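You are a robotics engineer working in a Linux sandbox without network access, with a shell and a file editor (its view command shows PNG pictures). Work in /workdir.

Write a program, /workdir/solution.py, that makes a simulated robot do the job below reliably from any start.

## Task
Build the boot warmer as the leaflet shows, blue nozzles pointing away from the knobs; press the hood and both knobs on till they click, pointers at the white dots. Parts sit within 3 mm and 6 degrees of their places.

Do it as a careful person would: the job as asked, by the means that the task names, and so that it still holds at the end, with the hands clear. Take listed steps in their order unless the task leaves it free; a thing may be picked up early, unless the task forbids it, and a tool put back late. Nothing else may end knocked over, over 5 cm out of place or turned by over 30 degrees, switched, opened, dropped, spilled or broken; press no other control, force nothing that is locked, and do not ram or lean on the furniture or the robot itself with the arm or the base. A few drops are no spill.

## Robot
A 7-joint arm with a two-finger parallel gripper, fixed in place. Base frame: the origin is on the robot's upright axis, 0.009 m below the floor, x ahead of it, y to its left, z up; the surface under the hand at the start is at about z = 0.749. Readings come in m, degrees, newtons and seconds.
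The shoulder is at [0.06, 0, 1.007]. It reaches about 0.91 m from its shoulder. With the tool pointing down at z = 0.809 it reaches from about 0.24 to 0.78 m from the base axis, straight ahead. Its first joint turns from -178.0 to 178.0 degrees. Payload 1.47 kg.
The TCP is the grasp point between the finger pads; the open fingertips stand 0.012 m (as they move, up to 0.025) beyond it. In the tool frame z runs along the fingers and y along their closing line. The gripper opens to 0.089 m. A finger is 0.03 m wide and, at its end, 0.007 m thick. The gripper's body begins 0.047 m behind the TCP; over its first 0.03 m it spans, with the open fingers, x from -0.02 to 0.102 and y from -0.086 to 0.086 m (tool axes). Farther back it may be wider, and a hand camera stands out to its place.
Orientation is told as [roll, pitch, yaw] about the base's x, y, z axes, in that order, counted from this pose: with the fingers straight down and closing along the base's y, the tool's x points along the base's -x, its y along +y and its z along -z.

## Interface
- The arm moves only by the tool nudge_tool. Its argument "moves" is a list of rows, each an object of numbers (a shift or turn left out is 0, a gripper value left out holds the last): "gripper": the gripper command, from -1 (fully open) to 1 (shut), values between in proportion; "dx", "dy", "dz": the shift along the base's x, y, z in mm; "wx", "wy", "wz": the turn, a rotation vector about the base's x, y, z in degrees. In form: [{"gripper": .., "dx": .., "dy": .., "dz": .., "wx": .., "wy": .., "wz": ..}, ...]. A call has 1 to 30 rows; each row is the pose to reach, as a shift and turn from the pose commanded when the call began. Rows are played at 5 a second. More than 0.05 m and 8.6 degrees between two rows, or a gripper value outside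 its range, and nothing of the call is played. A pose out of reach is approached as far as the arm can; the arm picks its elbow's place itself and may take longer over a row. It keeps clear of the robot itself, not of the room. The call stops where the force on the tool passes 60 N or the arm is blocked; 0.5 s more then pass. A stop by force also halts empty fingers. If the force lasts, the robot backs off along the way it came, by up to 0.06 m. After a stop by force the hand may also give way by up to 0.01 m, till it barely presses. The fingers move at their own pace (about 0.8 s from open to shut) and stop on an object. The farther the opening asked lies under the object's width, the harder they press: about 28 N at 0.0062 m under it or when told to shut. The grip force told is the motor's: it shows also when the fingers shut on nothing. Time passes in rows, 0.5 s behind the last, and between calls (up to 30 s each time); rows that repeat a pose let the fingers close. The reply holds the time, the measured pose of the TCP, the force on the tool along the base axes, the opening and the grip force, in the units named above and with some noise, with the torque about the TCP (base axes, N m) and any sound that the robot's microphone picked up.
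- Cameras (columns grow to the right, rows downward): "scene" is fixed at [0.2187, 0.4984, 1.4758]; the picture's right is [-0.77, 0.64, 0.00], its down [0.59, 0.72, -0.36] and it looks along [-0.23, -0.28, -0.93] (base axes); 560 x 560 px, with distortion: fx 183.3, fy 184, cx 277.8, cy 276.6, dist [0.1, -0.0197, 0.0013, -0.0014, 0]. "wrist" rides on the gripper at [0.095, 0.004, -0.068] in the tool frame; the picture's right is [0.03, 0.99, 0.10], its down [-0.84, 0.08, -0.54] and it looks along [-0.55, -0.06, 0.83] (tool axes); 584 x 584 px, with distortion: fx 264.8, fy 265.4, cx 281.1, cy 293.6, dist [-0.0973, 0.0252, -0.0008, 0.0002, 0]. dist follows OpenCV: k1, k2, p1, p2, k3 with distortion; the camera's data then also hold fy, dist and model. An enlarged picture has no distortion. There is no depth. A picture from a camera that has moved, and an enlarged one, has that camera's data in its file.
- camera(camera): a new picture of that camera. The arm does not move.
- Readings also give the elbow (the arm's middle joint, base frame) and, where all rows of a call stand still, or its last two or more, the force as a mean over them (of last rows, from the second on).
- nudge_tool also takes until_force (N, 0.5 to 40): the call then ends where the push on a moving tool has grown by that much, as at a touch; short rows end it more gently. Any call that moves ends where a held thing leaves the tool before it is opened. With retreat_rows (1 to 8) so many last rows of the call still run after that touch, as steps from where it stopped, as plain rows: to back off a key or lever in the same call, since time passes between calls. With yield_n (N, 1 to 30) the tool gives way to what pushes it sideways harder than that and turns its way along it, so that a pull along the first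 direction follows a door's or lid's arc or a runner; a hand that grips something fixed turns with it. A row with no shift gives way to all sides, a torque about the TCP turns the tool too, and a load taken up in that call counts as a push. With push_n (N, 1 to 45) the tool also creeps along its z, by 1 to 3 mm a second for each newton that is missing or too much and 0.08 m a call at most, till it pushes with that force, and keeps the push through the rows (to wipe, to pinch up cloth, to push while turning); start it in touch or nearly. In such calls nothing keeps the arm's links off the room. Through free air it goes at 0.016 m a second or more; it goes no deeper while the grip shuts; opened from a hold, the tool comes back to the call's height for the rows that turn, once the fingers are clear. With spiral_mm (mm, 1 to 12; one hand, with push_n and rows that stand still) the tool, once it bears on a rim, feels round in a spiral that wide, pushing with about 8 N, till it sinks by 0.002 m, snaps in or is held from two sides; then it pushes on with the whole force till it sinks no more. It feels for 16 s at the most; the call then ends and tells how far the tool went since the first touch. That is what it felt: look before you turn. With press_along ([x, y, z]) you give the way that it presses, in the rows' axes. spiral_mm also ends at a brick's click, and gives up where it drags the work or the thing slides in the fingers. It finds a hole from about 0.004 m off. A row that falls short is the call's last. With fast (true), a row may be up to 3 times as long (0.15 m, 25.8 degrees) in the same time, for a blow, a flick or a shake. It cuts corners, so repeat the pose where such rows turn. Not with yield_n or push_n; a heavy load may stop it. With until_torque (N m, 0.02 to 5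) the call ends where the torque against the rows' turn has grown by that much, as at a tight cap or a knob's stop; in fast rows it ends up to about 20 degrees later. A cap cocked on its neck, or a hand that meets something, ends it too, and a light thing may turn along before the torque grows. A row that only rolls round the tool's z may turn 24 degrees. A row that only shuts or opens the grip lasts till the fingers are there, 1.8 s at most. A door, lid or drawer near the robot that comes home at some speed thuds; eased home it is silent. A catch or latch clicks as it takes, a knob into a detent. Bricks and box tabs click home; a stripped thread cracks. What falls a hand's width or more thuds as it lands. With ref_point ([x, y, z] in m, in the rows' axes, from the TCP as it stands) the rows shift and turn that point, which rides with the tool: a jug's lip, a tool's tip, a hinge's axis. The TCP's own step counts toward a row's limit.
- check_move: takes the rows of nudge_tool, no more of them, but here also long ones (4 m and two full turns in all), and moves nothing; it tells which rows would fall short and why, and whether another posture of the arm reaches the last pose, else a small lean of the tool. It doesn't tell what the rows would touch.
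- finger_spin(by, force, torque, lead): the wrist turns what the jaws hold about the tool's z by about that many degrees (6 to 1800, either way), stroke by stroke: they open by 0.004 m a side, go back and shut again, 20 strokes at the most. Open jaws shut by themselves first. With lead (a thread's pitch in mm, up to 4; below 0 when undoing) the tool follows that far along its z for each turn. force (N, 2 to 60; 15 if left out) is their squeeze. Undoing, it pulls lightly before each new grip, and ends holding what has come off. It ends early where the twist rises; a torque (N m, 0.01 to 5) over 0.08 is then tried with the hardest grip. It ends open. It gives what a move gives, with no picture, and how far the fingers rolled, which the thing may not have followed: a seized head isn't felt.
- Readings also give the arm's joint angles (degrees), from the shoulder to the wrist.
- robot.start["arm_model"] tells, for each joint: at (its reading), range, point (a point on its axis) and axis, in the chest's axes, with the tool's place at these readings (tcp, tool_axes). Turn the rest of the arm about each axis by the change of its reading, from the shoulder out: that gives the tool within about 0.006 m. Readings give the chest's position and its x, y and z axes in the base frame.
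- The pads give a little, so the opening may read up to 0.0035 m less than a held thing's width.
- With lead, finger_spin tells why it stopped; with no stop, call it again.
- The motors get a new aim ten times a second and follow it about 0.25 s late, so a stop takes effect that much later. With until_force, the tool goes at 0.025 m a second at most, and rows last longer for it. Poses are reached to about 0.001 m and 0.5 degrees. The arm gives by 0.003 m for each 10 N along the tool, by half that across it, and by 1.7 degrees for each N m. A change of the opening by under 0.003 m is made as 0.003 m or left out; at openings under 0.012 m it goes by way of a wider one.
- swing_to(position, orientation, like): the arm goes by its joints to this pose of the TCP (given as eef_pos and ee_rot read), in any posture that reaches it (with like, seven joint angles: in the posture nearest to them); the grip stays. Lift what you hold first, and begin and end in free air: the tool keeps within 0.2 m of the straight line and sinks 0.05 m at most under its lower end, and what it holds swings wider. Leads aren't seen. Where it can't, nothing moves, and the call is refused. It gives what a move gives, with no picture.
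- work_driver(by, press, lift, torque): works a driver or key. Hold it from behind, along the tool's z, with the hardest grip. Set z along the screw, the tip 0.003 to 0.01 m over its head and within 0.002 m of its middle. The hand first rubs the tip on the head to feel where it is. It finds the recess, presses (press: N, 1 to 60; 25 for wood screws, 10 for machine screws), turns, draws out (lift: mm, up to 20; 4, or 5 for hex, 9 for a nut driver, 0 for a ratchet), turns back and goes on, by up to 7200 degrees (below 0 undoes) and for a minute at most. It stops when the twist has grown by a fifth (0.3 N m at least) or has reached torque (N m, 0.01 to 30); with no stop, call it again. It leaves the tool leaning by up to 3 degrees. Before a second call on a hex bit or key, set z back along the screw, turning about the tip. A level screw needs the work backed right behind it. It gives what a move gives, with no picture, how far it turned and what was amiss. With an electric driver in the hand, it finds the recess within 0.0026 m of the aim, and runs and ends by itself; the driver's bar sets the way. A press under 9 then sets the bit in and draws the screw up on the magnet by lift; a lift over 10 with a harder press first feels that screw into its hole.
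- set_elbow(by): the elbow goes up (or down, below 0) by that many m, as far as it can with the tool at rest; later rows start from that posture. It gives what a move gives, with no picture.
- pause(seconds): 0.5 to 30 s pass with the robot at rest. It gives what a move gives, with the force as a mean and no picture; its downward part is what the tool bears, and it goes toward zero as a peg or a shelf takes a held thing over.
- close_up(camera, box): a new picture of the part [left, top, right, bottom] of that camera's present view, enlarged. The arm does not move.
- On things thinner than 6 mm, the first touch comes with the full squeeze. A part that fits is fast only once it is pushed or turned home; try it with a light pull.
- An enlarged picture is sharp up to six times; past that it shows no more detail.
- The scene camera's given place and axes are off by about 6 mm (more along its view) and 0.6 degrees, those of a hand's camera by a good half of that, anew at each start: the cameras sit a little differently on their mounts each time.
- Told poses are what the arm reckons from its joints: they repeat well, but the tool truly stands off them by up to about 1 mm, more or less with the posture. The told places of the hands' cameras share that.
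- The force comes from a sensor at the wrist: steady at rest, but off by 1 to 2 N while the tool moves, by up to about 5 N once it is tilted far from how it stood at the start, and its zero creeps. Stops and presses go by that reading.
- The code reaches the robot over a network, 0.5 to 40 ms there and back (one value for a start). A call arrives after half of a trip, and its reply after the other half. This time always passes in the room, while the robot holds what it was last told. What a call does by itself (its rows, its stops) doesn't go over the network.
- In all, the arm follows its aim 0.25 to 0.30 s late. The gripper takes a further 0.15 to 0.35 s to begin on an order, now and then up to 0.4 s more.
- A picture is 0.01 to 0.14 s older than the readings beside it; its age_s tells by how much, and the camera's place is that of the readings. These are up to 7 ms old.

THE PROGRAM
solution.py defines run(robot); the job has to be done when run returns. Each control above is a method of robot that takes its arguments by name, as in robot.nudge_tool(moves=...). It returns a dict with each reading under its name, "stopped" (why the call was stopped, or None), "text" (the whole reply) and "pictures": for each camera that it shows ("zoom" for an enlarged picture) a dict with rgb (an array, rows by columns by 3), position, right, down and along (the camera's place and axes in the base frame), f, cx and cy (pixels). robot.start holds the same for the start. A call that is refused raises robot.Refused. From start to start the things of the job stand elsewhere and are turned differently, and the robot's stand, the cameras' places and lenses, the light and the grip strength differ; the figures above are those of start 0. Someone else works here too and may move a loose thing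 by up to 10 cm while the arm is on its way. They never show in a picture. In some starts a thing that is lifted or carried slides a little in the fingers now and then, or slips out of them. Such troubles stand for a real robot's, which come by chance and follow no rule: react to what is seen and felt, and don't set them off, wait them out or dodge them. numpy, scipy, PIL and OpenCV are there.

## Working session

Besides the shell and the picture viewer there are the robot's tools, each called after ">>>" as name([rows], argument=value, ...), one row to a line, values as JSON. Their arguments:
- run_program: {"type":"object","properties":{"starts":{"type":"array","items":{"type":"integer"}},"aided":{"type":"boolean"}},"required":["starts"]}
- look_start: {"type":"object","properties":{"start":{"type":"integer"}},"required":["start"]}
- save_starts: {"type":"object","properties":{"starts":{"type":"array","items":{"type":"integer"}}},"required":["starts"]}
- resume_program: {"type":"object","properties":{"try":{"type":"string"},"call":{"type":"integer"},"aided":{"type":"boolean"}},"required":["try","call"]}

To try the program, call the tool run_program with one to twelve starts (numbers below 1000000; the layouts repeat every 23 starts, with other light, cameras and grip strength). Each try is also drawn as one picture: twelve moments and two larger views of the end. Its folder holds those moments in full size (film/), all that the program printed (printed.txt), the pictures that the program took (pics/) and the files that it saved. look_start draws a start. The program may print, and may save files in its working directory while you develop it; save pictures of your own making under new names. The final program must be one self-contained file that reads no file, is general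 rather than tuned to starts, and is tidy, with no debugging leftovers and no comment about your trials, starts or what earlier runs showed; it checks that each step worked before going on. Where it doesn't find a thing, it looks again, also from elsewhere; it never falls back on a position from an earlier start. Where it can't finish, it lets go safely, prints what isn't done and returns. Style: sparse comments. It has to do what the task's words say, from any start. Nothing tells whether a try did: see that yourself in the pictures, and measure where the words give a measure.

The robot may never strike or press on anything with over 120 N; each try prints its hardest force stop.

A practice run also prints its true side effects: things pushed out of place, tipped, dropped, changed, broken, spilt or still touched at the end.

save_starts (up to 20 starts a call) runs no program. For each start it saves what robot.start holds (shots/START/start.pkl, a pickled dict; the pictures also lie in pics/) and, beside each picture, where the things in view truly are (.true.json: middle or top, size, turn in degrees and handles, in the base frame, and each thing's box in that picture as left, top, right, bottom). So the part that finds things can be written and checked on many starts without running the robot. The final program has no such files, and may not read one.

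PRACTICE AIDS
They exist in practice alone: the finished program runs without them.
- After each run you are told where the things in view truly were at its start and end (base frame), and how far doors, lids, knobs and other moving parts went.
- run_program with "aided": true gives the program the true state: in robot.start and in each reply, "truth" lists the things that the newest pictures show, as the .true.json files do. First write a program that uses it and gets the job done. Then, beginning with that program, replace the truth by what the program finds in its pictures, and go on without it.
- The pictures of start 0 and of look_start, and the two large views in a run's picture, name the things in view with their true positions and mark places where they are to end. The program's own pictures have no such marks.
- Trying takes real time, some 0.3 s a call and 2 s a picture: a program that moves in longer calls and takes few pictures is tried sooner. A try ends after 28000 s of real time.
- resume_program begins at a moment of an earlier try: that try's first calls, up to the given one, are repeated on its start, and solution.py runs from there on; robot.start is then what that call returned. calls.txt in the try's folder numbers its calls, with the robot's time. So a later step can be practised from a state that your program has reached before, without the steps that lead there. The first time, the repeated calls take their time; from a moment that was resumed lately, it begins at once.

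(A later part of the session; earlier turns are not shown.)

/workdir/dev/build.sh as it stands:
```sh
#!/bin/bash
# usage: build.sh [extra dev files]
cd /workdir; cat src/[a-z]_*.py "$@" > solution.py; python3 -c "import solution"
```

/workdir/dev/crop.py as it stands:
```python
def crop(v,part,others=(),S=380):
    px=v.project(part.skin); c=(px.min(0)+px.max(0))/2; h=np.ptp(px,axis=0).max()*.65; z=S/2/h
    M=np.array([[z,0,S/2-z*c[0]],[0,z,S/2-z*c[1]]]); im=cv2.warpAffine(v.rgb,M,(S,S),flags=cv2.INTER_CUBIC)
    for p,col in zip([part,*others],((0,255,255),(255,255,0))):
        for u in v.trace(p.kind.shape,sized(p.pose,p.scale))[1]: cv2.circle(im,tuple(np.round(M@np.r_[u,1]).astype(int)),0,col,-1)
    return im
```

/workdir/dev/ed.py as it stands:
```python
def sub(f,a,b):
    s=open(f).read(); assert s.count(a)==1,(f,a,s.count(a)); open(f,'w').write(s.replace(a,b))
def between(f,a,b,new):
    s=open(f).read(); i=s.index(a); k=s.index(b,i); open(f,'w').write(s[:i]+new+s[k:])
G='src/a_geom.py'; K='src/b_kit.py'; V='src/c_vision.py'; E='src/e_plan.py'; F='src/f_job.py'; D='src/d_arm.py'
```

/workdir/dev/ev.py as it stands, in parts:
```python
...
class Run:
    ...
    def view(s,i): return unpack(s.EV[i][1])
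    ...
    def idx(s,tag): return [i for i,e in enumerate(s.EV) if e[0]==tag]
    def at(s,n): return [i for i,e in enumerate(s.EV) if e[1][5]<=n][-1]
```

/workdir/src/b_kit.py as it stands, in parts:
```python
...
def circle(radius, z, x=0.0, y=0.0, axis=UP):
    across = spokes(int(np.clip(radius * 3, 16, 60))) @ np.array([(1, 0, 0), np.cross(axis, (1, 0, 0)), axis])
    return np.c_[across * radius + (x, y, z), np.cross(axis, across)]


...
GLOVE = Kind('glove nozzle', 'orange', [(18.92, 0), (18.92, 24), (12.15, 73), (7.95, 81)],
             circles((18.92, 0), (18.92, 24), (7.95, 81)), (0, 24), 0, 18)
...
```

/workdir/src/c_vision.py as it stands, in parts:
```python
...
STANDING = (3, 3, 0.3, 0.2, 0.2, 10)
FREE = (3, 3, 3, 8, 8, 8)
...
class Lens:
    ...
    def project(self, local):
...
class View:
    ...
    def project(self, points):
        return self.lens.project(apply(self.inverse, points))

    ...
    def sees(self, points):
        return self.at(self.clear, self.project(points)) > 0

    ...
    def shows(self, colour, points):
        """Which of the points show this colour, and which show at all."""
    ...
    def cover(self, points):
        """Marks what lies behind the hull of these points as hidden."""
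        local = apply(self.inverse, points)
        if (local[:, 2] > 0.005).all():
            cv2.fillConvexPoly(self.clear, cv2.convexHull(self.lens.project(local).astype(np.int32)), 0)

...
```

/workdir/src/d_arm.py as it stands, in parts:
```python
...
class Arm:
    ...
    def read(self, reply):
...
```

```bash
cd /workdir && cat src/c_vision.py; cat dev/ev.py dev/crop.py dev/t_find.py
```

```text
# ---------------------------------------------------------------- seeing

# How far a fit may shift (mm) and turn (degrees) a part.
STANDING = (3, 3, 0.3, 0.2, 0.2, 10)
FREE = (3, 3, 3, 8, 8, 8)


def camera_pose(picture):
    axes = np.c_[picture['right'], picture['down'], picture['along']]
    return frame(picture['position'], Rotation.from_matrix(axes).as_matrix())


def sized(pose, scale):
    """Maps a shape's millimetres into the world."""
    return pose @ np.diag([scale * MM] * 3 + [1])


class Lens:
    def __init__(self, picture):
        self.focal = np.array([picture['f'], picture.get('fy', picture['f'])])
        self.centre = np.array([picture['cx'], picture['cy']])
        self.dist = picture.get('dist')
        self.size = np.array(picture['rgb'].shape[1::-1])

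    def project(self, local):
        flat = np.clip(local[..., :2] / np.maximum(local[..., 2:], 1e-3), -8, 8)
        if self.dist is not None:
            k1, k2, p1, p2, k3 = self.dist
            r2 = np.minimum((flat ** 2).sum(-1, keepdims=True), 3.5)
            flat = flat * (1 + r2 * (k1 + r2 * (k2 + r2 * k3)) + 2 * (flat @ (p2, p1))[..., None]) + r2 * (p2, p1)
        return flat * self.focal + self.centre


class View:
    """A picture, with the camera's place corrected by its mounting error."""

    def __init__(self, picture, error=np.eye(4), hand=(), warmth=0.7):
        self.lens = Lens(picture)
        self.told = camera_pose(picture)
        self.image = cv2.GaussianBlur(picture['rgb'].astype(np.float32), (0, 0), 0.7) + 14
        self.tone = np.log(self.image)
        self.hand = hand        # corners of the boxes that block the view
        self.warmth = warmth    # red over blue of the table top
        self.cache = {}
        self.correct(error)

    def correct(self, error):
        self.pose = self.told @ error
        self.inverse = np.linalg.inv(self.pose)
        self.eye = self.pose[:3, 3]
        self.clear = np.zeros(self.tone.shape[:2], np.uint8)
        self.clear[3:-3, 3:-3] = 1
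        for corners in self.hand:
            self.cover(corners)

    def project(self, points):
        return self.lens.project(apply(self.inverse, points))

    def pixel(self, points):
        """The size of a pixel at these points."""
        return np.maximum(apply(self.inverse, points)[..., 2], 0.02) / self.lens.focal[0]

    def at(self, image, pixels):
        index = np.clip(pixels + 0.5, 0, self.lens.size - 1).astype(int)
        return image[index[..., 1], index[..., 0]]

    def sees(self, points):
        return self.at(self.clear, self.project(points)) > 0

    def on_level(self, pixels, z):
        """The points at height z that these pixels show."""
        (fx, fy), (cx, cy) = self.lens.focal, self.lens.centre
        flat = cv2.undistortPoints(np.array(pixels, float)[:, None], np.array([[fx, 0, cx], [0, fy, cy], [0, 0, 1]]), self.lens.dist)
        rays = np.c_[flat[:, 0], np.ones(len(flat))] @ self.pose[:3, :3].T
        return self.eye + rays * (z - self.eye[2]) / np.minimum(rays[:, 2:], -1e-3)

    def shows(self, colour, points):
        """Which of the points show this colour, and which show at all."""
        if colour not in self.cache:
            red, blue = self.tone[..., 0] - self.tone[..., 1], self.tone[..., 2] - self.tone[..., 1]
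            grey = (red - blue < 0.8 * self.warmth) & (red - blue > -0.45) & (abs(red + blue) < 0.4)
            self.cache.update({
                'blue or black': (blue - red > 0.4) | (self.image.max(2) < 40),
                'green': (red < -0.15) & (blue < -0.15),
                'red': (red > 0.3) & (red + blue > 0.15),
                'orange': (red > 0.22) & (blue < -0.25) & (red - blue > max(0.7, self.warmth)),
                'grey': grey,
                'grey or yellow': grey | ((abs(red) < 0.35) & (blue < -0.3 - red))})
        pixels = self.project(points)
        seen = self.at(self.clear, pixels) > 0
        return self.at(self.cache[colour], pixels) & seen, seen

    def cover(self, points):
        """Marks what lies behind the hull of these points as hidden."""
        local = apply(self.inverse, points)
        if (local[:, 2] > 0.005).all():
            cv2.fillConvexPoly(self.clear, cv2.convexHull(self.lens.project(local).astype(np.int32)), 0)

    def grain(self, blur):
        """Direction of the edges, as vectors of the doubled angle that saturate with contrast."""
        blur = round(max(blur, 0.5) * 2) / 2
        if blur not in self.cache:
            tone = cv2.GaussianBlur(self.tone, (0, 0), 0.3 + blur / 4)
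            gx, gy = (cv2.Sobel(tone, -1, *d, scale=1 / 8) for d in ((1, 0), (0, 1)))
            tensor = np.dstack([(gx * gx - gy * gy).sum(2), 2 * (gx * gy).sum(2), (gx * gx + gy * gy).sum(2)])
            tensor = cv2.GaussianBlur(tensor / np.sqrt(tensor[..., 2:] + 1e-3), (0, 0), blur)
            self.cache[blur] = tensor[..., :2] / (tensor[..., 2:] + 0.1 / (1 + blur))
        return self.cache[blur]

    def trace(self, shape, model):
        """A shape's visible edge points, with their pixels, their normals and the length of edge that each stands for."""
        points, tangents = shape.outline(apply(np.linalg.inv(model), self.eye))
        pixels = self.project(apply(model, points))
        along = self.project(apply(model, points + 0.1 * tangents)) - pixels
        return points, pixels, unit(along)[:, ::-1] * (1, -1), np.linalg.norm(along, axis=1)

    def edges_near(self, pixels, normals, reach):
        """For each pixel, how far along its normal the best edge lies, and how clear it is."""
        steps = np.arange(-np.ceil(reach.max()) - 1, np.ceil(reach.max()) + 1.1, 0.5)
        probe = (pixels[:, None] + steps[:, None] * normals[:, None]).astype(np.float32)
        aside = (normals[:, None, ::-1] * (1, -1)).astype(np.float32)
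        left, right = (cv2.remap(self.image, probe + d, None, cv2.INTER_CUBIC, borderMode=cv2.BORDER_REPLICATE)
                       for d in (aside, -aside))
        level = (left + right) / 2
        change = level[:, 2:] - level[:, :-2]
        across = np.linalg.norm(change, axis=2)
        lengthwise = np.linalg.norm(left - right, axis=2)[:, 2:-2] / 2
        low, mid, high = across[:, :-2], across[:, 1:-1], across[:, 2:]
        contrast = np.linalg.norm(change[:, 1:-1] / level[:, 2:-2], axis=2)
        clarity = contrast ** 2 / (contrast ** 2 + 0.04 ** 2) * ((mid >= low) & (mid > high) & (lengthwise < 0.6 * mid))
        where = steps[2:-2] + 0.25 * (high - low) / np.maximum(2 * mid - low - high, 1e-6)
        clarity *= abs(steps[2:-2]) <= np.ceil(reach[:, None])
        best = (clarity * contrast ** 0.3 * np.exp(-(steps[2:-2] / reach[:, None]) ** 2)).argmax(1)
        rows = np.arange(len(pixels))
        return np.clip(where[rows, best], -2 * reach, 2 * reach), clarity[rows, best] * self.at(self.clear, pixels)


def scan(view, shape, model, shifts, slack, angle=0.1):
    """How well the outline matches at each shift of the model, give or take slack; one outline serves for this angle of view."""
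    scores = np.zeros(len(shifts))
    tile = angle * np.linalg.norm(model[:3, 3] + shifts.mean(0) - view.eye)
    _, tiles = np.unique(np.round(shifts / tile) @ (1, 1e3, 1e6), return_inverse=True)
    field = view.grain(0.7 * slack / view.pixel(model[:3, 3] + shifts.mean(0))) * view.clear[..., None]
    for t in range(tiles.max() + 1):
        group = np.flatnonzero(tiles == t)
        points, _, normals, _ = view.trace(shape, shifted(model, shifts[group].mean(0)))
        some = slice(None, None, len(points) // 70 + 1)
        nx, ny = normals[some].T
        found = view.at(field, view.project(apply(model, points[some]) + shifts[group, None]))
        scores[group] = (found[..., 0] @ (nx * nx - ny * ny) + found[..., 1] @ (2 * nx * ny)) / max(len(nx), 1)
    return scores


def align(shape, views, models, spread, reach):
    """Fits parameters x, expected to be 0 +- spread, so that the shape at models(x) lies on each view's edges."""
    spread = np.array(spread, float)
    x = np.zeros(len(spread))
    for reach in [reach] + [max(reach * 0.6 ** i, 1.5) for i in range(int(np.log(max(reach, 2)) * 2) + 1)]:
        matches = []
        for view, model in zip(views, models(x)):
            points, pixels, normals, lengths = view.trace(shape, model)
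            depth = view.pixel(apply(model, points))
            depth /= depth.mean()
            where, clarity = view.edges_near(pixels, normals, reach / depth)
            share = np.minimum(lengths * depth / np.percentile(lengths * depth, 70), 1)
            matches.append((view, points, pixels + where[:, None] * normals, normals * depth[:, None], clarity * share))
        clarity = np.concatenate([match[4] for match in matches])

        def misses(x):
            return np.concatenate([((view.project(apply(model, points)) - edge) * normals).sum(1)
                                   for (view, points, edge, normals, _), model in zip(matches, models(x))])

        miss = misses(x)
        slope = np.array([misses(x + step) - miss for step in np.eye(len(x)) * 1e-3]).T * 1e3
        step = np.zeros(len(x))
        for soft in (1, 0.6, 0.4, 0.33):
            weight = clarity / (1 + ((miss + slope @ step) / (soft * reach)) ** 2) / (4 + reach)
            step = -np.linalg.solve(slope.T @ (slope * weight[:, None]) + np.diag(spread ** -2),
                                    slope.T @ (weight * miss) + x / spread ** 2)
        x += step
    return x


def support(view, shape, model, slack=0.3 * MM):
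    """The share of the unhidden outline that lies on edges, and the share that is unhidden."""
    points, pixels, normals, lengths = view.trace(shape, model)
    reach = np.maximum(1.0, slack / view.pixel(apply(model, points)))
    where, clarity = view.edges_near(pixels, normals, reach)
    seen = view.at(view.clear, pixels)
    return (clarity * (abs(where) < reach)) @ lengths / (seen @ lengths + 1e-9), seen.mean()


def agreement(views, shape, model, slack):
    """How well the pictures bear the model out, from 0 to 1."""
    fit, seen = np.transpose([support(view, shape, model, slack) for view in views])
    return fit @ seen / (seen.sum() + 0.05)


def peaks(points, scores, apart, count):
    """Indices of the best points that keep their distance from better ones."""
    left, best = np.argsort(-scores), []
    while len(left) and len(best) < count:
        best.append(left[0])
        left = left[np.linalg.norm(points[left] - points[left[0]], axis=1) > apart]
    return best


def disc(radius, step):
    ticks = np.arange(-int(radius / step), int(radius / step) + 1) * step
    points = grid(ticks, ticks, [0])
    return points[np.linalg.norm(points, axis=1) <= radius * 1.001]


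def slide(pose, x):
    """The pose shifted by x[:3] mm and turned by x[3] degrees about the vertical."""
    return frame(pose[:3, 3] + x[:3] * MM, rotation(z=x[3]) @ pose[:3, :3])


def fit_base(view, pose, scale, slack):
    """The base's pose and size from one picture, and how well it fits."""
    options = []
    shifts = disc(slack, slack / 3)
    for turn, size in itertools.product((-150 * slack, 0, 150 * slack), (1 - 3 * slack, 1, 1 + 3 * slack)):
        turned = pose @ upright((0, 0, 0), turn)
        scores = scan(view, BASE, sized(turned, scale * size), shifts, slack / 3)
        options.append((scores.max(), shifted(turned, shifts[scores.argmax()]), scale * size))
    _, pose, scale = max(options, key=lambda option: option[0])
    x = align(BASE, [view], lambda x: [sized(slide(pose, x), scale * (1 + x[4] / 100))], (9, 9, 0.01, 4, 4),
              max(3, slack / 3 / view.pixel(pose[:3, 3])))
    pose, scale = slide(pose, x), scale * (1 + x[4] / 100)
    fit, seen = support(view, BASE, sized(pose, scale), 1.5 * MM)
    return pose, scale, fit * min(1, seen / 0.6)


def spot_base(view, level):
    """Looks for the base round each red spot; its rough pose and size, or None."""
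    redness = view.tone[..., 0] - view.tone[..., 1:].max(2)
    contrast = redness - cv2.medianBlur(np.clip(redness * 100 + 100, 0, 255).astype(np.uint8), 31) / 100 + 1
    count, _, stats, centres = cv2.connectedComponentsWithStats(((contrast > 0.25) & (view.clear > 0)).astype(np.uint8))
    spots = view.on_level(centres, level + DECK * MM)
    deck = grid((-135, -70, 0, 80, 135), (-8, 12), [DECK])
    options = []
    for spot, area in zip(spots[1:], stats[1:, cv2.CC_STAT_AREA]):
        if not 8 * MM < np.sqrt(area) * view.pixel(spot) < 32 * MM or np.linalg.norm(spot[:2]) > 1.0:
            continue
        for yaw, scale in itertools.product(range(0, 360, 4), (0.94, 1.0, 1.06)):
            pose = upright(spot, yaw) @ frame(-RED_DISC * scale * MM)
            if view.shows('grey', apply(sized(pose, scale), deck))[0].mean() >= 0.7:
                options.append((scan(view, BASE, sized(pose, scale), np.zeros((1, 3)), 7 * MM)[0], pose, scale))
    options.sort(key=lambda option: -option[0])
    fits = [fit_base(view, pose, scale, 8 * MM) for _, pose, scale in options[:3]]
    pose, scale, fit = max(fits, key=lambda f: f[2], default=(None, None, 0))
    return (pose, scale) if fit > 0.55 else None


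def spot_leaflet(views, places):
    """The leaflet's sized pose, found by its dark panel and its rules, or None."""
    dark = on_leaflet(*grid((0.67, 0.8, 0.93), (0.05, 0.15)).T) * MM
    light = on_leaflet(*grid((0.3, 0.58, 0.635, 0.97), (0.06, 0.22)).T) * MM
    options = []
    for yaw in range(0, 360, 4):
        axes = rotation(z=yaw)
        near = places[unit(places[:, :2]) @ axes[:2, 1] > 0.3]
        for view in views:
            shade = view.at(view.tone[..., 1], view.project(near[:, None] + np.r_[dark, light] @ axes.T))
            good = near[np.sort(shade[:, 6:], 1)[:, 1] - np.sort(shade[:, :6], 1)[:, 3] > 0.45]
            if len(good):
                scores = scan(view, LEAFLET, sized(frame(axes=axes), 1), good, 10 * MM)
                options.append((scores.max(), frame(good[scores.argmax()], axes)))
    fits = [fit_leaflet(views, pose) for _, pose in sorted(options, key=lambda option: -option[0])[:4]]
    fit, model = max(fits, key=lambda f: f[0], default=(0, None))
    return model if fit > 0.3 else None


def fit_leaflet(views, pose):
    def model(x):
        return sized(slide(pose, x), 1 + x[4] / 100)

    found = model(align(LEAFLET, views, lambda x: [model(x)] * len(views), (15, 15, 1, 4, 3), 8))
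    return agreement(views, LEAFLET, found, 4 * MM), found


class Part:
    def __init__(self, kind, pose, scale):
        self.kind = kind
        self.pose = pose
        self.scale = scale
        self.handled = False
        self.restaged = False
        self.trapped = False

    def points(self, local):
        return apply(sized(self.pose, self.scale), local)

    @property
    def skin(self):
        return self.points(self.kind.skin)

    @property
    def middle(self):
        return self.points(self.kind.middle)

    @property
    def tilt(self):
        return angle_between(self.pose[:3, 2], UP)

    def overlaps(self, other):
        a, b = self.kind.shape, other.kind.shape
        gaps = np.linalg.norm(self.points(a.centres[3:-3, None]) - other.points(b.centres[3:-3]), axis=2)
        return (gaps < 0.7 * self.scale * MM * (a.radii[3:-3, None] + b.radii[3:-3])).any()

    def holds(self, points):
        """Which of the points lie well inside the part."""
        shape = self.kind.shape
        local = apply(np.linalg.inv(sized(self.pose, self.scale)), points)
        inside = np.linalg.norm(local - self.kind.middle, axis=1) < 60
        rays = local[inside, None] - shape.centres[2:-2]
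        level = abs((rays * shape.axes[2:-2]).sum(2)) < 1.5
        inside[inside] = (level & (np.linalg.norm(rays, axis=2) < shape.radii[2:-2] - 3)).any(1)
        return inside

    def error(self, goal):
        """How far the part stands beside and above the goal, and how far it is turned where that matters."""
        error = np.linalg.inv(goal) @ self.pose
        return np.linalg.norm(error[:2, 3]), error[2, 3], heading(error[:3, 0]) * self.kind.keyed

    def stands_on(self, goal):
        aside, rise, _ = self.error(goal)
        return aside < 0.006 and self.tilt < 25 and abs(rise) < self.kind.entry * self.scale * MM

    def fit(self, views, spread, slack, axes=np.eye(3)):
        """Moves the part onto the pictures' edges; spread tells its freedom along and about these axes."""
        views = [view for view in views if view.sees(self.skin).mean() > 0.2]
        if views:
            pivot = frame(self.middle, axes)
            local = np.linalg.inv(pivot) @ self.pose
            reach = max(2.0, slack / np.mean([view.pixel(self.middle) for view in views]))
            x = align(self.kind.shape, views, lambda x: [sized(pivot @ offset(x) @ local, self.scale)] * len(views), spread, reach)
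            self.pose = pivot @ offset(x) @ local

    def fit_turned(self, views, spread, slack):
        """Like fit, for a part whose pointer or mouth may be turned another way than thought."""
        start = self.pointer(views)[1] if self.kind in KNOBS else self.pose
        guesses = [Part(self.kind, start @ upright((0, 0, 0), spin), self.scale) for spin in spins_to_try(self.kind)]
        for guess in guesses:
            guess.fit(views, spread, slack)
        self.pose = max(guesses, key=lambda guess: guess.match(views, 0.5 * MM)).pose

    def slide_onto(self, views, poses, shifts):
        """Takes the best of these poses at the best of these shifts."""
        scores = np.array([sum(scan(view, self.kind.shape, sized(pose, self.scale), shifts, MM) for view in views) for pose in poses])
        i, j = np.unravel_index(scores.argmax(), scores.shape)
        self.pose = shifted(poses[i], shifts[j])

    def flipped(self):
        return Part(self.kind, self.pose @ frame(self.kind.height * self.scale * MM * UP, rotation(y=180)), self.scale)

    def top_tones(self, views, radii):
        """The brightness on 90 spokes of the top at these radii, or None if no view faces the top."""
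        probes = self.points(spokes(90)[:, None] * np.array(radii)[:, None] + (0, 0, self.kind.height))
        tones = [np.median(view.at(view.tone, view.project(probes))[..., 1:], (1, 2)) for view in views
                 if view.sees(probes).all() and angle_between(view.eye - self.middle, self.pose[:3, 2]) < 70]
        return np.mean(tones, 0) if tones else None

    def pointer(self, views):
        """How clearly a white line shows on a knob's top, and the pose with +y along that line."""
        white = self.top_tones(views, range(6, 12))
        if white is None:
            return 0.15, self.pose
        ridge = np.mean([np.roll(white - np.maximum(np.roll(white, 8), np.roll(white, -8)), i) for i in range(-2, 3)], 0)
        return ridge.max(), self.pose @ upright((0, 0, 0), 4 * ridge.argmax() - 90)

    def vents(self, views):
        """How clearly the ring of dark holes shows on a cartridge's top, and the pose."""
        ring = self.top_tones(views, [5.9])
        return 0.4 if ring is None else np.ptp(np.percentile(ring, (20, 80))), self.pose

    def orient(self, views, spread):
        """Decides which end is the top, for parts whose ends look much alike, and where a pointer or a mouth points."""
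        other = self.flipped()
        if self.kind in (*KNOBS, CARTRIDGE):
            mark = Part.pointer if self.kind in KNOBS else Part.vents
            self.pose = max(mark(self, views), mark(other, views), key=lambda found: found[0])[1]
            self.fit(views, spread, MM)
        elif self.kind in (HOOD, PIPE):
            other.fit(views, spread, 2 * MM)
            if other.match(views, 0.5 * MM) > self.match(views, 0.5 * MM):
                self.pose = other.pose
        elif self.kind is BOOT:
            self.fit_turned(views, spread, 1.5 * MM)
        elif self.kind is FILTER and self.tilt > 100:
            self.pose = other.pose

    def match(self, views, slack):
        return agreement(views, self.kind.shape, sized(self.pose, self.scale), slack)


def spins_to_try(kind):
    return range(-12, 13, 3) if kind is BOOT else [0]


def resting(kind, axes, scale):
    """The pose of a part with these axes that lies on z = 0 with its middle over the origin."""
    return frame(-scale * MM * np.r_[(axes @ kind.middle)[:2], (kind.skin @ axes[2]).min()], axes)


def lying(kind):
    """The ways a part lies by itself on a level top."""
    tips = {BOOT: (0, -92, 92), GLOVE: (0, 96), PIPE: (0, 90, 180)}.get(kind, (0, 90))
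    return [rotation(y=tip) for tip in tips] + [rotation(x=-61)] * (kind is BOOT)


def leaning(kind):
    """The ways it may lean on other things."""
    tips = range(15, 180 if kind.height > 50 else 91, 15)
    if kind is not BOOT:
        return [rotation(y=tip) for tip in tips]
    return [rotation(y=tip) @ rotation(z=roll) for tip in tips[1::2] for roll in range(0, 360, 30)]


def sightings(views, kind, scale, places, attitudes, count):
    """Likely poses of such a part resting on one of these places, each with its match."""
    def coloured(points):
        hits, seen = zip(*(view.shows(kind.colour, points) for view in views))
        return np.array(hits), np.array(seen)

    parts, scores = [], []
    spread, angle = (FREE, 0.25) if len(attitudes) > 1 else (STANDING, 0.1)
    for attitude in attitudes:
        hits, seen = coloured(places + apply(sized(resting(kind, attitude, scale), scale), kind.middle))
        likely = places[hits.sum(0) > 0.55 * seen.sum(0)]
        for yaw in range(0, 360, 12 if kind is BOOT or abs(attitude[2, 2]) < 0.999 else 360):
            pose = resting(kind, rotation(z=yaw) @ attitude, scale)
            hits, seen = coloured(likely[:, None] + apply(sized(pose, scale), kind.core))
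            good = (hits.sum((0, 2)) > 0.65 * seen.sum((0, 2))) & (hits.sum((0, 2)) > 8)
            seen, total = seen[:, good].mean(2), np.zeros(good.sum())
            for view, share in zip(views, seen):
                if share.any():
                    total[share > 0] += scan(view, kind.shape, sized(pose, scale), likely[good][share > 0], 3 * MM, angle)
            total /= seen.sum(0) + 0.7
            for i in peaks(likely[good], total, 0.02, count):
                parts.append(Part(kind, shifted(pose, likely[good][i]), scale))
                scores.append(total[i])
    ends = np.array([part.points(kind.core[[0, -1]]).ravel() for part in parts])
    parts = [parts[i] for i in peaks(ends, np.array(scores), 0.03, count)]
    for part in parts:
        part.fit(views, spread, 4 * MM)
    return [(part.match(views, 1.2 * MM), part) for part in parts]


def choose(candidates, wanted, least):
    """The best matching parts that don't overlap, and the kinds still wanted after that."""
    chosen, wanted = [], list(wanted)
    for match, part in sorted(candidates, key=lambda candidate: -candidate[0]):
        if match > least and part.kind in wanted and not any(part.overlaps(other) for other in chosen):
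            chosen.append(part)
            wanted.remove(part.kind)
    return chosen, wanted


exec(open('/workdir/dev/off.py').read())
def unpack(o):
    if isinstance(o,tuple) and o and isinstance(o[0],str):
        if o[0]=='VIEW':
            p=dict(o[1],rgb=cv2.imdecode(o[1]['rgb'],1)); v=View(p,o[2],o[3],o[4]); v.rgb=p['rgb']; v.n=o[5]; v.err=o[2]; return v
        if o[0]=='PART': return Part(KN[o[1]],o[2],o[3])
        if o[0]=='KIND': return KN[o[1]]
    if isinstance(o,(list,tuple)): return type(o)(unpack(x) for x in o)
    return o
class Fake:
    Refused=Exception
    def __init__(s,st): s.start=st
def six(a,b):
    d=np.linalg.inv(a)@b; return np.r_[d[:3,3]/MM,turn_between(np.eye(4),d)]
class Run:
    def __init__(s,name):
        s.dir=sorted(glob.glob(f'/workdir/runs/*{name}'))[-1]; s.st,s.EV,s.LOG,s.end=pickle.load(open(s.dir+'/ev.pkl','rb'))
        w=json.load(open(s.dir+'/pics/000_wrist.json')); w['rgb']=cv2.imread(s.dir+'/pics/000_wrist.png'); w['dist']=np.array(w['dist']); s.st['pictures']={'wrist':w}
    def view(s,i): return unpack(s.EV[i][1])
    def job(s,i):
        j=Job(Fake(s.st)); b=j.bench
        b.base,b.scale,b.level,b.leaflet,b.loose,b.filled,b.footings,j.held,j.grip,j.arm.tool,j.arm.joints,j.arm.opening,j.arm.holding=unpack(s.EV[i][2] if i is not None else s.end)
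        e=s.EV[-1 if i is None else i][1]; j.camera.error=e[2]; j.camera.warmth=e[4]; j.calibrated=len(b.footings)>0; return j
    def idx(s,tag): return [i for i,e in enumerate(s.EV) if e[0]==tag]
    def at(s,n): return [i for i,e in enumerate(s.EV) if e[1][5]<=n][-1]
def crop(v,part,others=(),S=380):
    px=v.project(part.skin); c=(px.min(0)+px.max(0))/2; h=np.ptp(px,axis=0).max()*.65; z=S/2/h
    M=np.array([[z,0,S/2-z*c[0]],[0,z,S/2-z*c[1]]]); im=cv2.warpAffine(v.rgb,M,(S,S),flags=cv2.INTER_CUBIC)
    for p,col in zip([part,*others],((0,255,255),(255,255,0))):
        for u in v.trace(p.kind.shape,sized(p.pose,p.scale))[1]: cv2.circle(im,tuple(np.round(M@np.r_[u,1]).astype(int)),0,col,-1)
    return im
# replays surveys offline: t_find.py RUN... ; confirm is replaced by a comparison with the truth
exec(open('/workdir/dev/ev.py').read())
for name in sys.argv[1:]:
    name,_,sel=name.partition(':')
    R=Run(name); wide=[i for i in R.idx('views_from') if R.EV[i][1][1].get('dist') is not None]
    groups=np.split(wide,np.flatnonzero(np.diff(wide)>1)+1)
    for gi,g in enumerate(groups):
        if sel and str(gi) not in sel.split(','): continue
        if gi: g=g[-7:]
        j=R.job(min(g[-1]+1,len(R.EV)-1)); B=j.bench; V=[R.view(i) for i in g]; T=[x for i in g for x in R.EV[i][3]]
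        for v in V: v.warmth=j.camera.warmth; v.correct(j.camera.error)
        real=lambda p:any(x['name']==p.kind.name and np.linalg.norm(x['centre']-p.middle)<.018 for x in T)
        out=[]
        def confirm(kind,c):
            c=[(m,p) for m,p in c if B.has_room_for(p)]; out.append(kind.name[:5]+':')
            for p in choose(c,[kind]*2,.45)[0]:
                out.append('%.2f%s'%([m for m,q in c if q is p][0],'+' if real(p) else 'F'))
                if real(p): B.loose.append(p); return True
        j.confirm=confirm; t=time.time(); j.locate_parts(V)
        print(name,gi,'n',len(g),'missing',15-len(B.loose)-len(B.filled),'false',[p.kind.name for p in B.loose if not real(p)],*out,'%.0fs'%(time.time()-t),flush=True)
```

```bash
cd /workdir && grep -v '^ *$' runs/031_start127/printed.txt | sed -n '/#777/,/#837/p' | cut -c1-200; cat > /tmp/a.py <<'E'
exec(open('/workdir/dev/ev.py').read()); exec(open('/workdir/dev/crop.py').read())
R=Run('031_start127')
wide=[i for i in R.idx('views_from') if R.EV[i][1][1].get('dist') is not None]
groups=np.split(wide,np.flatnonzero(np.diff(wide)>1)+1)
print([(R.EV[g[0]][1][5],len(g)) for g in groups])
g=[g for g in groups if R.EV[g[0]][1][5]>777][0]
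V=[R.view(i) for i in g]
T=[x for i in g for x in R.EV[i][3] if x['name']=='glove nozzle']
print(T[:3])
ims=[]
for v in V:
    im=v.rgb.copy()
    for x in T: cv2.circle(im,tuple(v.project(np.array(x['centre'])).astype(int)),40,(255,0,0),1)
    ims.append(cv2.resize(im,(480,480)))
while len(ims)<8: ims.append(ims[0]*0)
cv2.imwrite('/workdir/v/a.png',np.vstack([np.hstack(ims[:4]),np.hstack(ims[4:8])])[...,::-1])
E
python /tmp/a.py
```

```text
  let_go #777 None [0s]
  adopt_base #812 True base [531.08 312.11 730.58] yaw -63.3 s 0.9435 err [-0.19  2.23  1.88 -0.    0.06  0.01] n7 [3s]
  review #812 ai0.85/-0 ai0.82/-0 ai0.83/0 ai0.84/-0 ti0.69/1 he0.74/-0 sc0.62/-0 fi0.79/0 [0s]
  choose gl0.77 pi0.71 pi0.66 bo0.70 bo0.69 miss ['glove nozzle'] next 
  choose  miss ['glove nozzle', 'glove nozzle'] next 
  confirm #812 glove nozzle False False [0s]
  choose gl~0.41 miss ['glove nozzle'] next 
  confirm #827 glove nozzle False False [0s]
  choose  miss ['glove nozzle', 'glove nozzle'] next 
  confirm #827 glove nozzle False False [0s]
  choose  miss ['glove nozzle', 'glove nozzle'] next 
  confirm #827 glove nozzle False False [0s]
  choose  miss ['glove nozzle', 'glove nozzle'] next 
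  confirm #827 glove nozzle False False [0s]
  locate_parts #827 loose 5 filled 9 [6s]
  next_part #827 == glove nozzle r0.68 b16 tilt -0 t1256 [2s]
  inspect #832 [ 0.13  0.03  0.24 -0.04  0.04 -0.03] m0.82 [0s]
FORCED glove nozzle [193.  76.  30.]
Looking again: D.
  let_go #837 None [0s]
[(6, 12), (110, 7), (208, 7), (432, 7), (576, 7), (688, 7), (782, 7), (842, 7), (934, 7), (984, 7), (1052, 14), (1137, 7), (1188, 7), (1241, 7)]
[{'name': 'glove nozzle', 'centre': [0.62, 0.022, 0.746], 'size': [0.036, 0.036, 0.076], 'yaw': -56.0, 'tilt': 98, 'foot_top_z': [0.72, 0.772]}, {'name': 'glove nozzle', 'centre': [0.711, 0.183, 0.769], 'size': [0.036, 0.036, 0.076], 'yaw': -174.0, 'tilt': 0, 'foot_top_z': [0.731, 0.807]}, {'name': 'glove nozzle', 'centre': [0.62, 0.022, 0.746], 'size': [0.036, 0.036, 0.076], 'yaw': -56.0, 'tilt': 98, 'foot_top_z': [0.72, 0.772]}]
```

View /workdir/v/a.png

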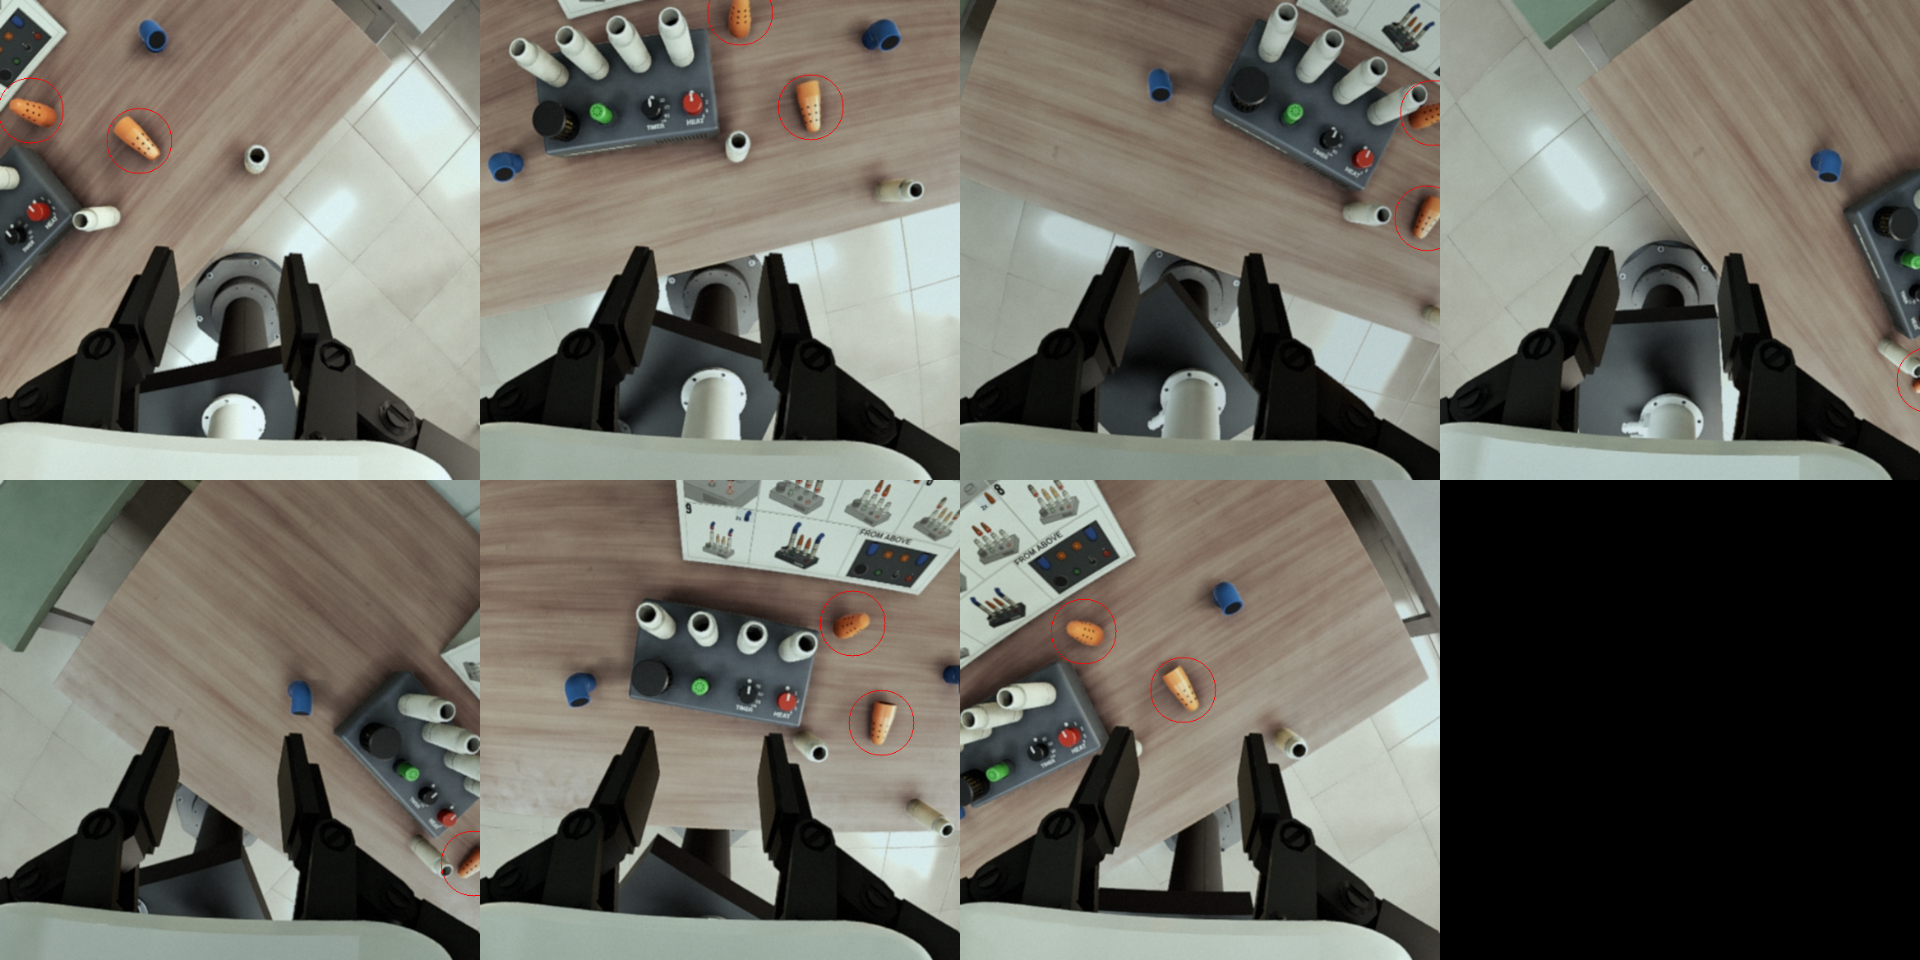

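```bash
cd /workdir && cat > /tmp/a.py <<'E'
exec(open('/workdir/dev/ev.py').read()); exec(open('/workdir/dev/crop.py').read())
R=Run('031_start127')
wide=[i for i in R.idx('views_from') if R.EV[i][1][1].get('dist') is not None]
groups=np.split(wide,np.flatnonzero(np.diff(wide)>1)+1)
g=[g for g in groups if R.EV[g[0]][1][5]>777][0]
V=[R.view(i) for i in g]
c=np.array([0.62,0.022,0.746]); ims=[]
for v in V:
    if not v.sees(c[None])[0]: continue
    print(v.warmth, v.shows('orange',c[None]), v.at(v.rgb,v.project(c[None])))
    x,y=v.project(c).astype(int)
    a=cv2.getRectSubPix(v.rgb,(90,90),(float(x),float(y))); m=cv2.getRectSubPix((v.cache['orange']*255).astype(np.uint8),(90,90),(float(x),float(y)))
    ims.append(cv2.resize(np.vstack([a,np.dstack([m]*3)]),None,fx=3,fy=3,interpolation=0))
cv2.imwrite('/workdir/v/a.png',np.hstack(ims)[...,::-1])
print(GLOVE.core,GLOVE.middle)
E
python /tmp/a.py; cat src/b_kit.py | sed -n 60,150p
```

```text
0.23843074 (array([False]), array([ True])) [[227 178 116]]
0.23843074 (array([False]), array([ True])) [[205 167 118]]
0.23843074 (array([False]), array([ True])) [[171 135 102]]
0.23843074 (array([False]), array([ True])) [[185 139 103]]
0.23843074 (array([False]), array([ True])) [[198 156 113]]
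0.23843074 (array([False]), array([ True])) [[205 189 155]]
[[ 9.46  0.    8.  ]
 [-8.89  3.24 16.  ]
 [ 7.25 -6.08 24.  ]
 [-4.46  7.72 31.84]
 [ 1.43 -8.12 41.64]
 [ 1.34  7.58 49.48]
 [-3.58 -6.2  57.32]
 [ 4.96  4.17 67.12]
 [-5.71 -2.08 73.  ]] [ 0.   0.  40.5]
            out = np.cos(phi)[:, None] * (1, 0, 0) + np.sin(phi)[:, None] * self.sides
            contour = np.c_[self.centres + out * self.radii[:, None], self.axes + out * self.slopes[:, None]]
            found.append(contour[abs(cosine) < 0.95])
        found = np.vstack(found)
        found = found[~self.hides(found[:, :3], eye)]
        return found[:, :3], found[:, 3:]


def boxes_hide(boxes, points, eye, margin):
    rays = (eye - points)[:, None] + 1e-12
    a = (boxes[:, 0] - margin - points[:, None]) / rays
    b = (boxes[:, 1] + margin - points[:, None]) / rays
    enter, leave = np.minimum(a, b).max(2), np.maximum(a, b).min(2)
    return ((enter < leave) & (leave > 1e-3) & (enter < 1)).any(1)


class Band:
    """A stretch of plain cylinder by which a part can be gripped."""

    def __init__(self, start, length, radius, bend=0.0, cost=0.0):
        self.start, self.length, self.radius, self.bend, self.cost = np.array(start), length, radius, bend, cost

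    def pose(self, size):
        return frame(self.start * size, rotation(x=-self.bend))


class Kind:
    """A sort of part: its shape, where it can be gripped and how it sits."""

    def __init__(self, name, colour, profile, edges, band, sunk, entry, extra=(), keyed=False, clicks=False):
        self.name = name
        self.colour = colour
        self.shape = Shape(lathe(*profile) + list(extra), edges)
        self.radius = max(r for r, _ in profile)
        self.bands = [Band((0, 0, band[0]), band[1] - band[0], self.radius)]
        self.sunk = sunk      # how deep it stands in its socket; below 0, how far it may slide home by itself
        self.entry = entry    # height of its foot where it meets its seat
        self.keyed = keyed    # its +y has to point along the base's +y
        self.clicks = clicks
        shape = self.shape
        rings = np.r_[0:len(shape.radii):2, -1]
        self.skin = np.vstack(
            [circle(shape.radii[i], shape.centres[i, 2], 0, shape.centres[i, 1], shape.axes[i])[::2, :3] for i in rings]
            + [shape.centres[[0, -1]]])
        self.height = self.skin[:, 2].max()
        self.middle = np.array([0, 0, self.height / 2])
        inner = np.linspace(0, len(shape.radii) - 1, 11).astype(int)[1:-1]
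        self.core = shape.centres[inner] + 0.5 * shape.radii[inner, None] * spokes(9)[np.arange(9) * 4 % 9]


def make_knob(name, colour):
    profile = [(14.75, 0), (14.75, 16.4), (13.25, 17.9)]
    pointer = [line((x, 2.5, 18), (x, 12.5, 18), 1.0) for x in (-1.4, 1.4)]
    return Kind(name, colour, profile, [circle(*p) for p in profile] + pointer, (0, 16.4), 0, 12, keyed=True, clicks=True)


def make_boot():
    tube = elbow(17.35, 26, 26, 26, 70, 20)
    _, y, z, *axis = tube[-1][:6]
    edges = [circle(19, 0), circle(19, 26)] + [circle(r, z, 0, y, np.array(axis)) for r in (14.6, 17.35)]
    boot = Kind('boot nozzle', 'blue or black', [(19, 0), (19, 26)], edges, (0, 26), -10, 18, extra=tube, keyed=True)
    boot.bands.append(Band(tube[-9][:3], 20, 17.35, bend=70, cost=2.5))
    return boot


def circles(*pairs):
    return [circle(*pair) for pair in pairs]


FILTER = Kind('air filter', 'grey or yellow', [(19, 0), (19.9, 1), (19.9, 35), (19, 36)],
              circles((19.9, 1), (19.9, 32), (19.9, 35)), (1, 35), 13, 13)
HOOD = Kind('filter hood', 'grey', [(27.9, 0), (27.9, 40), (25.95, 42)],
            circles((24.5, 0), (27.9, 0), (27.9, 40), (25.95, 42)), (0, 40), 0, 36, clicks=True)
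CARTRIDGE = Kind('scent cartridge', 'green', [(11.92, 0), (11.92, 36), (9.95, 38)],
                 circles((11.92, 0), (11.92, 36), (9.95, 38)), (0, 36), 15, 15)
TIMER = make_knob('timer knob', 'grey')
HEAT = make_knob('heat knob', 'red')
KNOBS = (TIMER, HEAT)
PIPE = Kind('air pipe', 'grey', [(19, 0), (19, 75), (14.6, 75), (14.6, 91.5), (13.1, 93)],
            circles((15, 0), (19, 0), (19, 75), (14.6, 91.5), (11.38, 93)), (0, 75), 0, 18)
GLOVE = Kind('glove nozzle', 'orange', [(18.92, 0), (18.92, 24), (12.15, 73), (7.95, 81)],
             circles((18.92, 0), (18.92, 24), (7.95, 81)), (0, 24), 0, 18)
BOOT = make_boot()

DECK = 56.0
PIPE_STEP = 75.0
SPIGOTS = (-105, -35, 35, 105)

# The leaflet's steps; each is a list of (kind, seat on the base).
STEPS = [
    [(FILTER, (-105, -42, DECK))],
```

View /workdir/v/a.png

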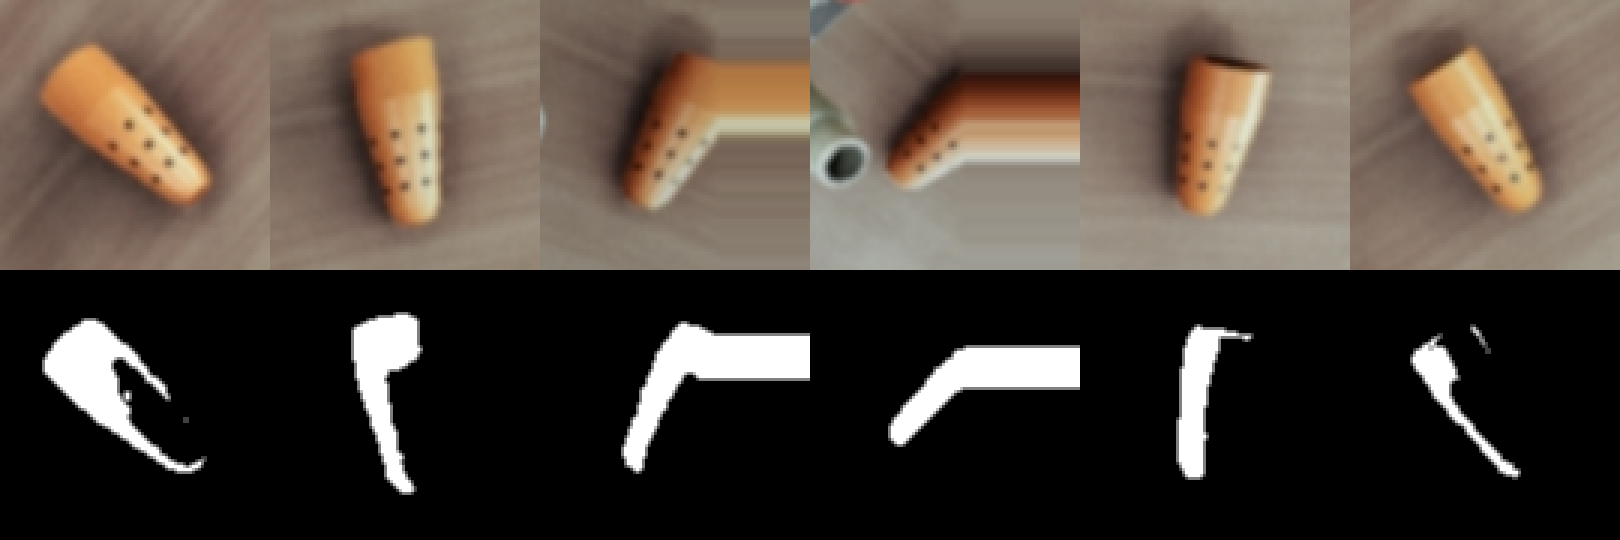

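```bash
cd /workdir && python - <<'E'
exec(open('dev/ed.py').read())
s=open(V).read()
a=s.index("    def shows(self, colour, points):"); b=s.index("    def cover(self, points):")
s=s[:a]+'''    @functools.cached_property
    def colours(self):
        red, blue = self.tone[..., 0] - self.tone[..., 1], self.tone[..., 2] - self.tone[..., 1]
        return red, blue

'''*0+'''    def painted(self, colour):
        red, blue = self.tone[..., 0] - self.tone[..., 1], self.tone[..., 2] - self.tone[..., 1]
        grey = (red - blue < 0.8 * self.warmth) & (red - blue > -0.45) & (abs(red + blue) < 0.4)
        return {'blue or black': (blue - red > 0.4) | (self.image.max(2) < 40),
                'green': (red < -0.15) & (blue < -0.15),
                'red': (red > 0.3) & (red + blue > 0.15),
                'orange': (red > 0.22) & (blue < -0.25) & (red - blue > max(0.7, self.warmth)),
                'grey': grey,
                'grey or yellow': grey | ((abs(red) < 0.35) & (blue < -0.3 - red))}[colour]

    def shows(self, colour, points, glare=0):
        """Which of the points show this colour, allowing for glare so many pixels wide, and which show at all."""
        if (colour, glare) not in self.cache:
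            self.cache[colour, glare] = cv2.dilate(self.painted(colour).astype(np.uint8), None, iterations=glare) > 0
        pixels = self.project(points)
        seen = self.at(self.clear, pixels) > 0
        return self.at(self.cache[colour, glare], pixels) & seen, seen

'''+s[b:]
open(V,'w').write(s)
sub(V,"view.shows(kind.colour, points) for view in views","view.shows(kind.colour, points, glare * ('grey' not in kind.colour)) for view in views")
sub(V,"spread, angle = (FREE, 0.25) if len(attitudes) > 1 else (STANDING, 0.1)","spread, angle, glare = (FREE, 0.25, 7) if len(attitudes) > 1 else (STANDING, 0.1, 0)")
E
dev/build.sh dev/dbg.py; cat dev/off.py | head; export OMP_NUM_THREADS=1 OPENBLAS_NUM_THREADS=1; (timeout 500 python dev/t_find.py 031_start127 > /tmp/f1.txt 2>&1 &); timeout 500 python dev/t_find.py 031_start125 031_start126 031_start124 > /tmp/f2.txt 2>&1; cat /tmp/f1.txt /tmp/f2.txt
```

```text
import sys,pickle,glob,time,json
for f in sorted(glob.glob('/workdir/src/[a-z]_*.py')): exec(compile(open(f).read(),f,'exec'))
np.set_printoptions(precision=2,suppress=True,linewidth=170)
KINDS=[k for k,_ in SEATS]; KN={k.name:k for k in KINDS}
def tpose(x,s):
    P=upright(np.r_[x['centre'][:2],x['foot_top_z'][0]],x['yaw'])
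    return P@frame((0,-.0114*s,0)) if x['name']=='boot nozzle' else P
def load(n):
    T,st,mount,log=pickle.load(open(glob.glob(f'/workdir/runs/*_start{n}/data.pkl')[0],'rb'))
    V=[]
031_start127 0 n 12 missing 0 false [] 19s
031_start127 1 n 7 missing 1 false [] filte: filte: 0.47F filte: filte: filte: 87s
031_start127 2 n 7 missing 1 false [] air f: air f: 0.73+ air p: air p: 0.46F air p: air p: air p: 0.46F 219s
031_start127 3 n 7 missing 0 false [] 6s
031_start127 4 n 7 missing 0 false [] 5s
031_start127 5 n 7 missing 0 false [] air p: air p: 0.72+ 44s
031_start127 6 n 7 missing 0 false [] glove: glove: 0.73+ 6s
031_start125 0 n 12 missing 0 false [] 20s
031_start125 1 n 7 missing 0 false [] air p: air p: 0.82+ 55s
031_start125 2 n 7 missing 0 false [] glove: glove: 0.66+ 12s
031_start125 3 n 7 missing 0 false [] glove: glove: 0.48+ 12s
031_start125 4 n 7 missing 1 false [] glove: glove: 0.61+ glove: glove: glove: glove: glove: 47s
031_start125 5 n 7 missing 0 false [] glove: glove: 0.52+ glove: glove: 0.50+ 18s
031_start125 6 n 7 missing 1 false [] glove: glove: 0.62+ glove: glove: glove: glove: glove: 50s
031_start125 7 n 7 missing 0 false [] glove: glove: 0.70+ glove: glove: 0.49+ 19s
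031_start125 8 n 7 missing 1 false [] glove: glove: 0.58+ glove: glove: glove: glove: glove: 52s
031_start126 0 n 12 missing 0 false [] 25s
031_start126 1 n 7 missing 0 false [] glove: glove: 0.76+ 42s
031_start126 2 n 7 missing 0 false [] glove: glove: 0.63+ 45s
031_start126 3 n 7 missing 0 false [] glove: glove: 0.71+ 44s
031_start126 4 n 7 missing 0 false [] 0s
031_start124 0 n 13 missing 0 false [] 27s
031_start124 1 n 7 missing 0 false [] 8s
031_start124 2 n 7 missing 0 false [] 7s
```

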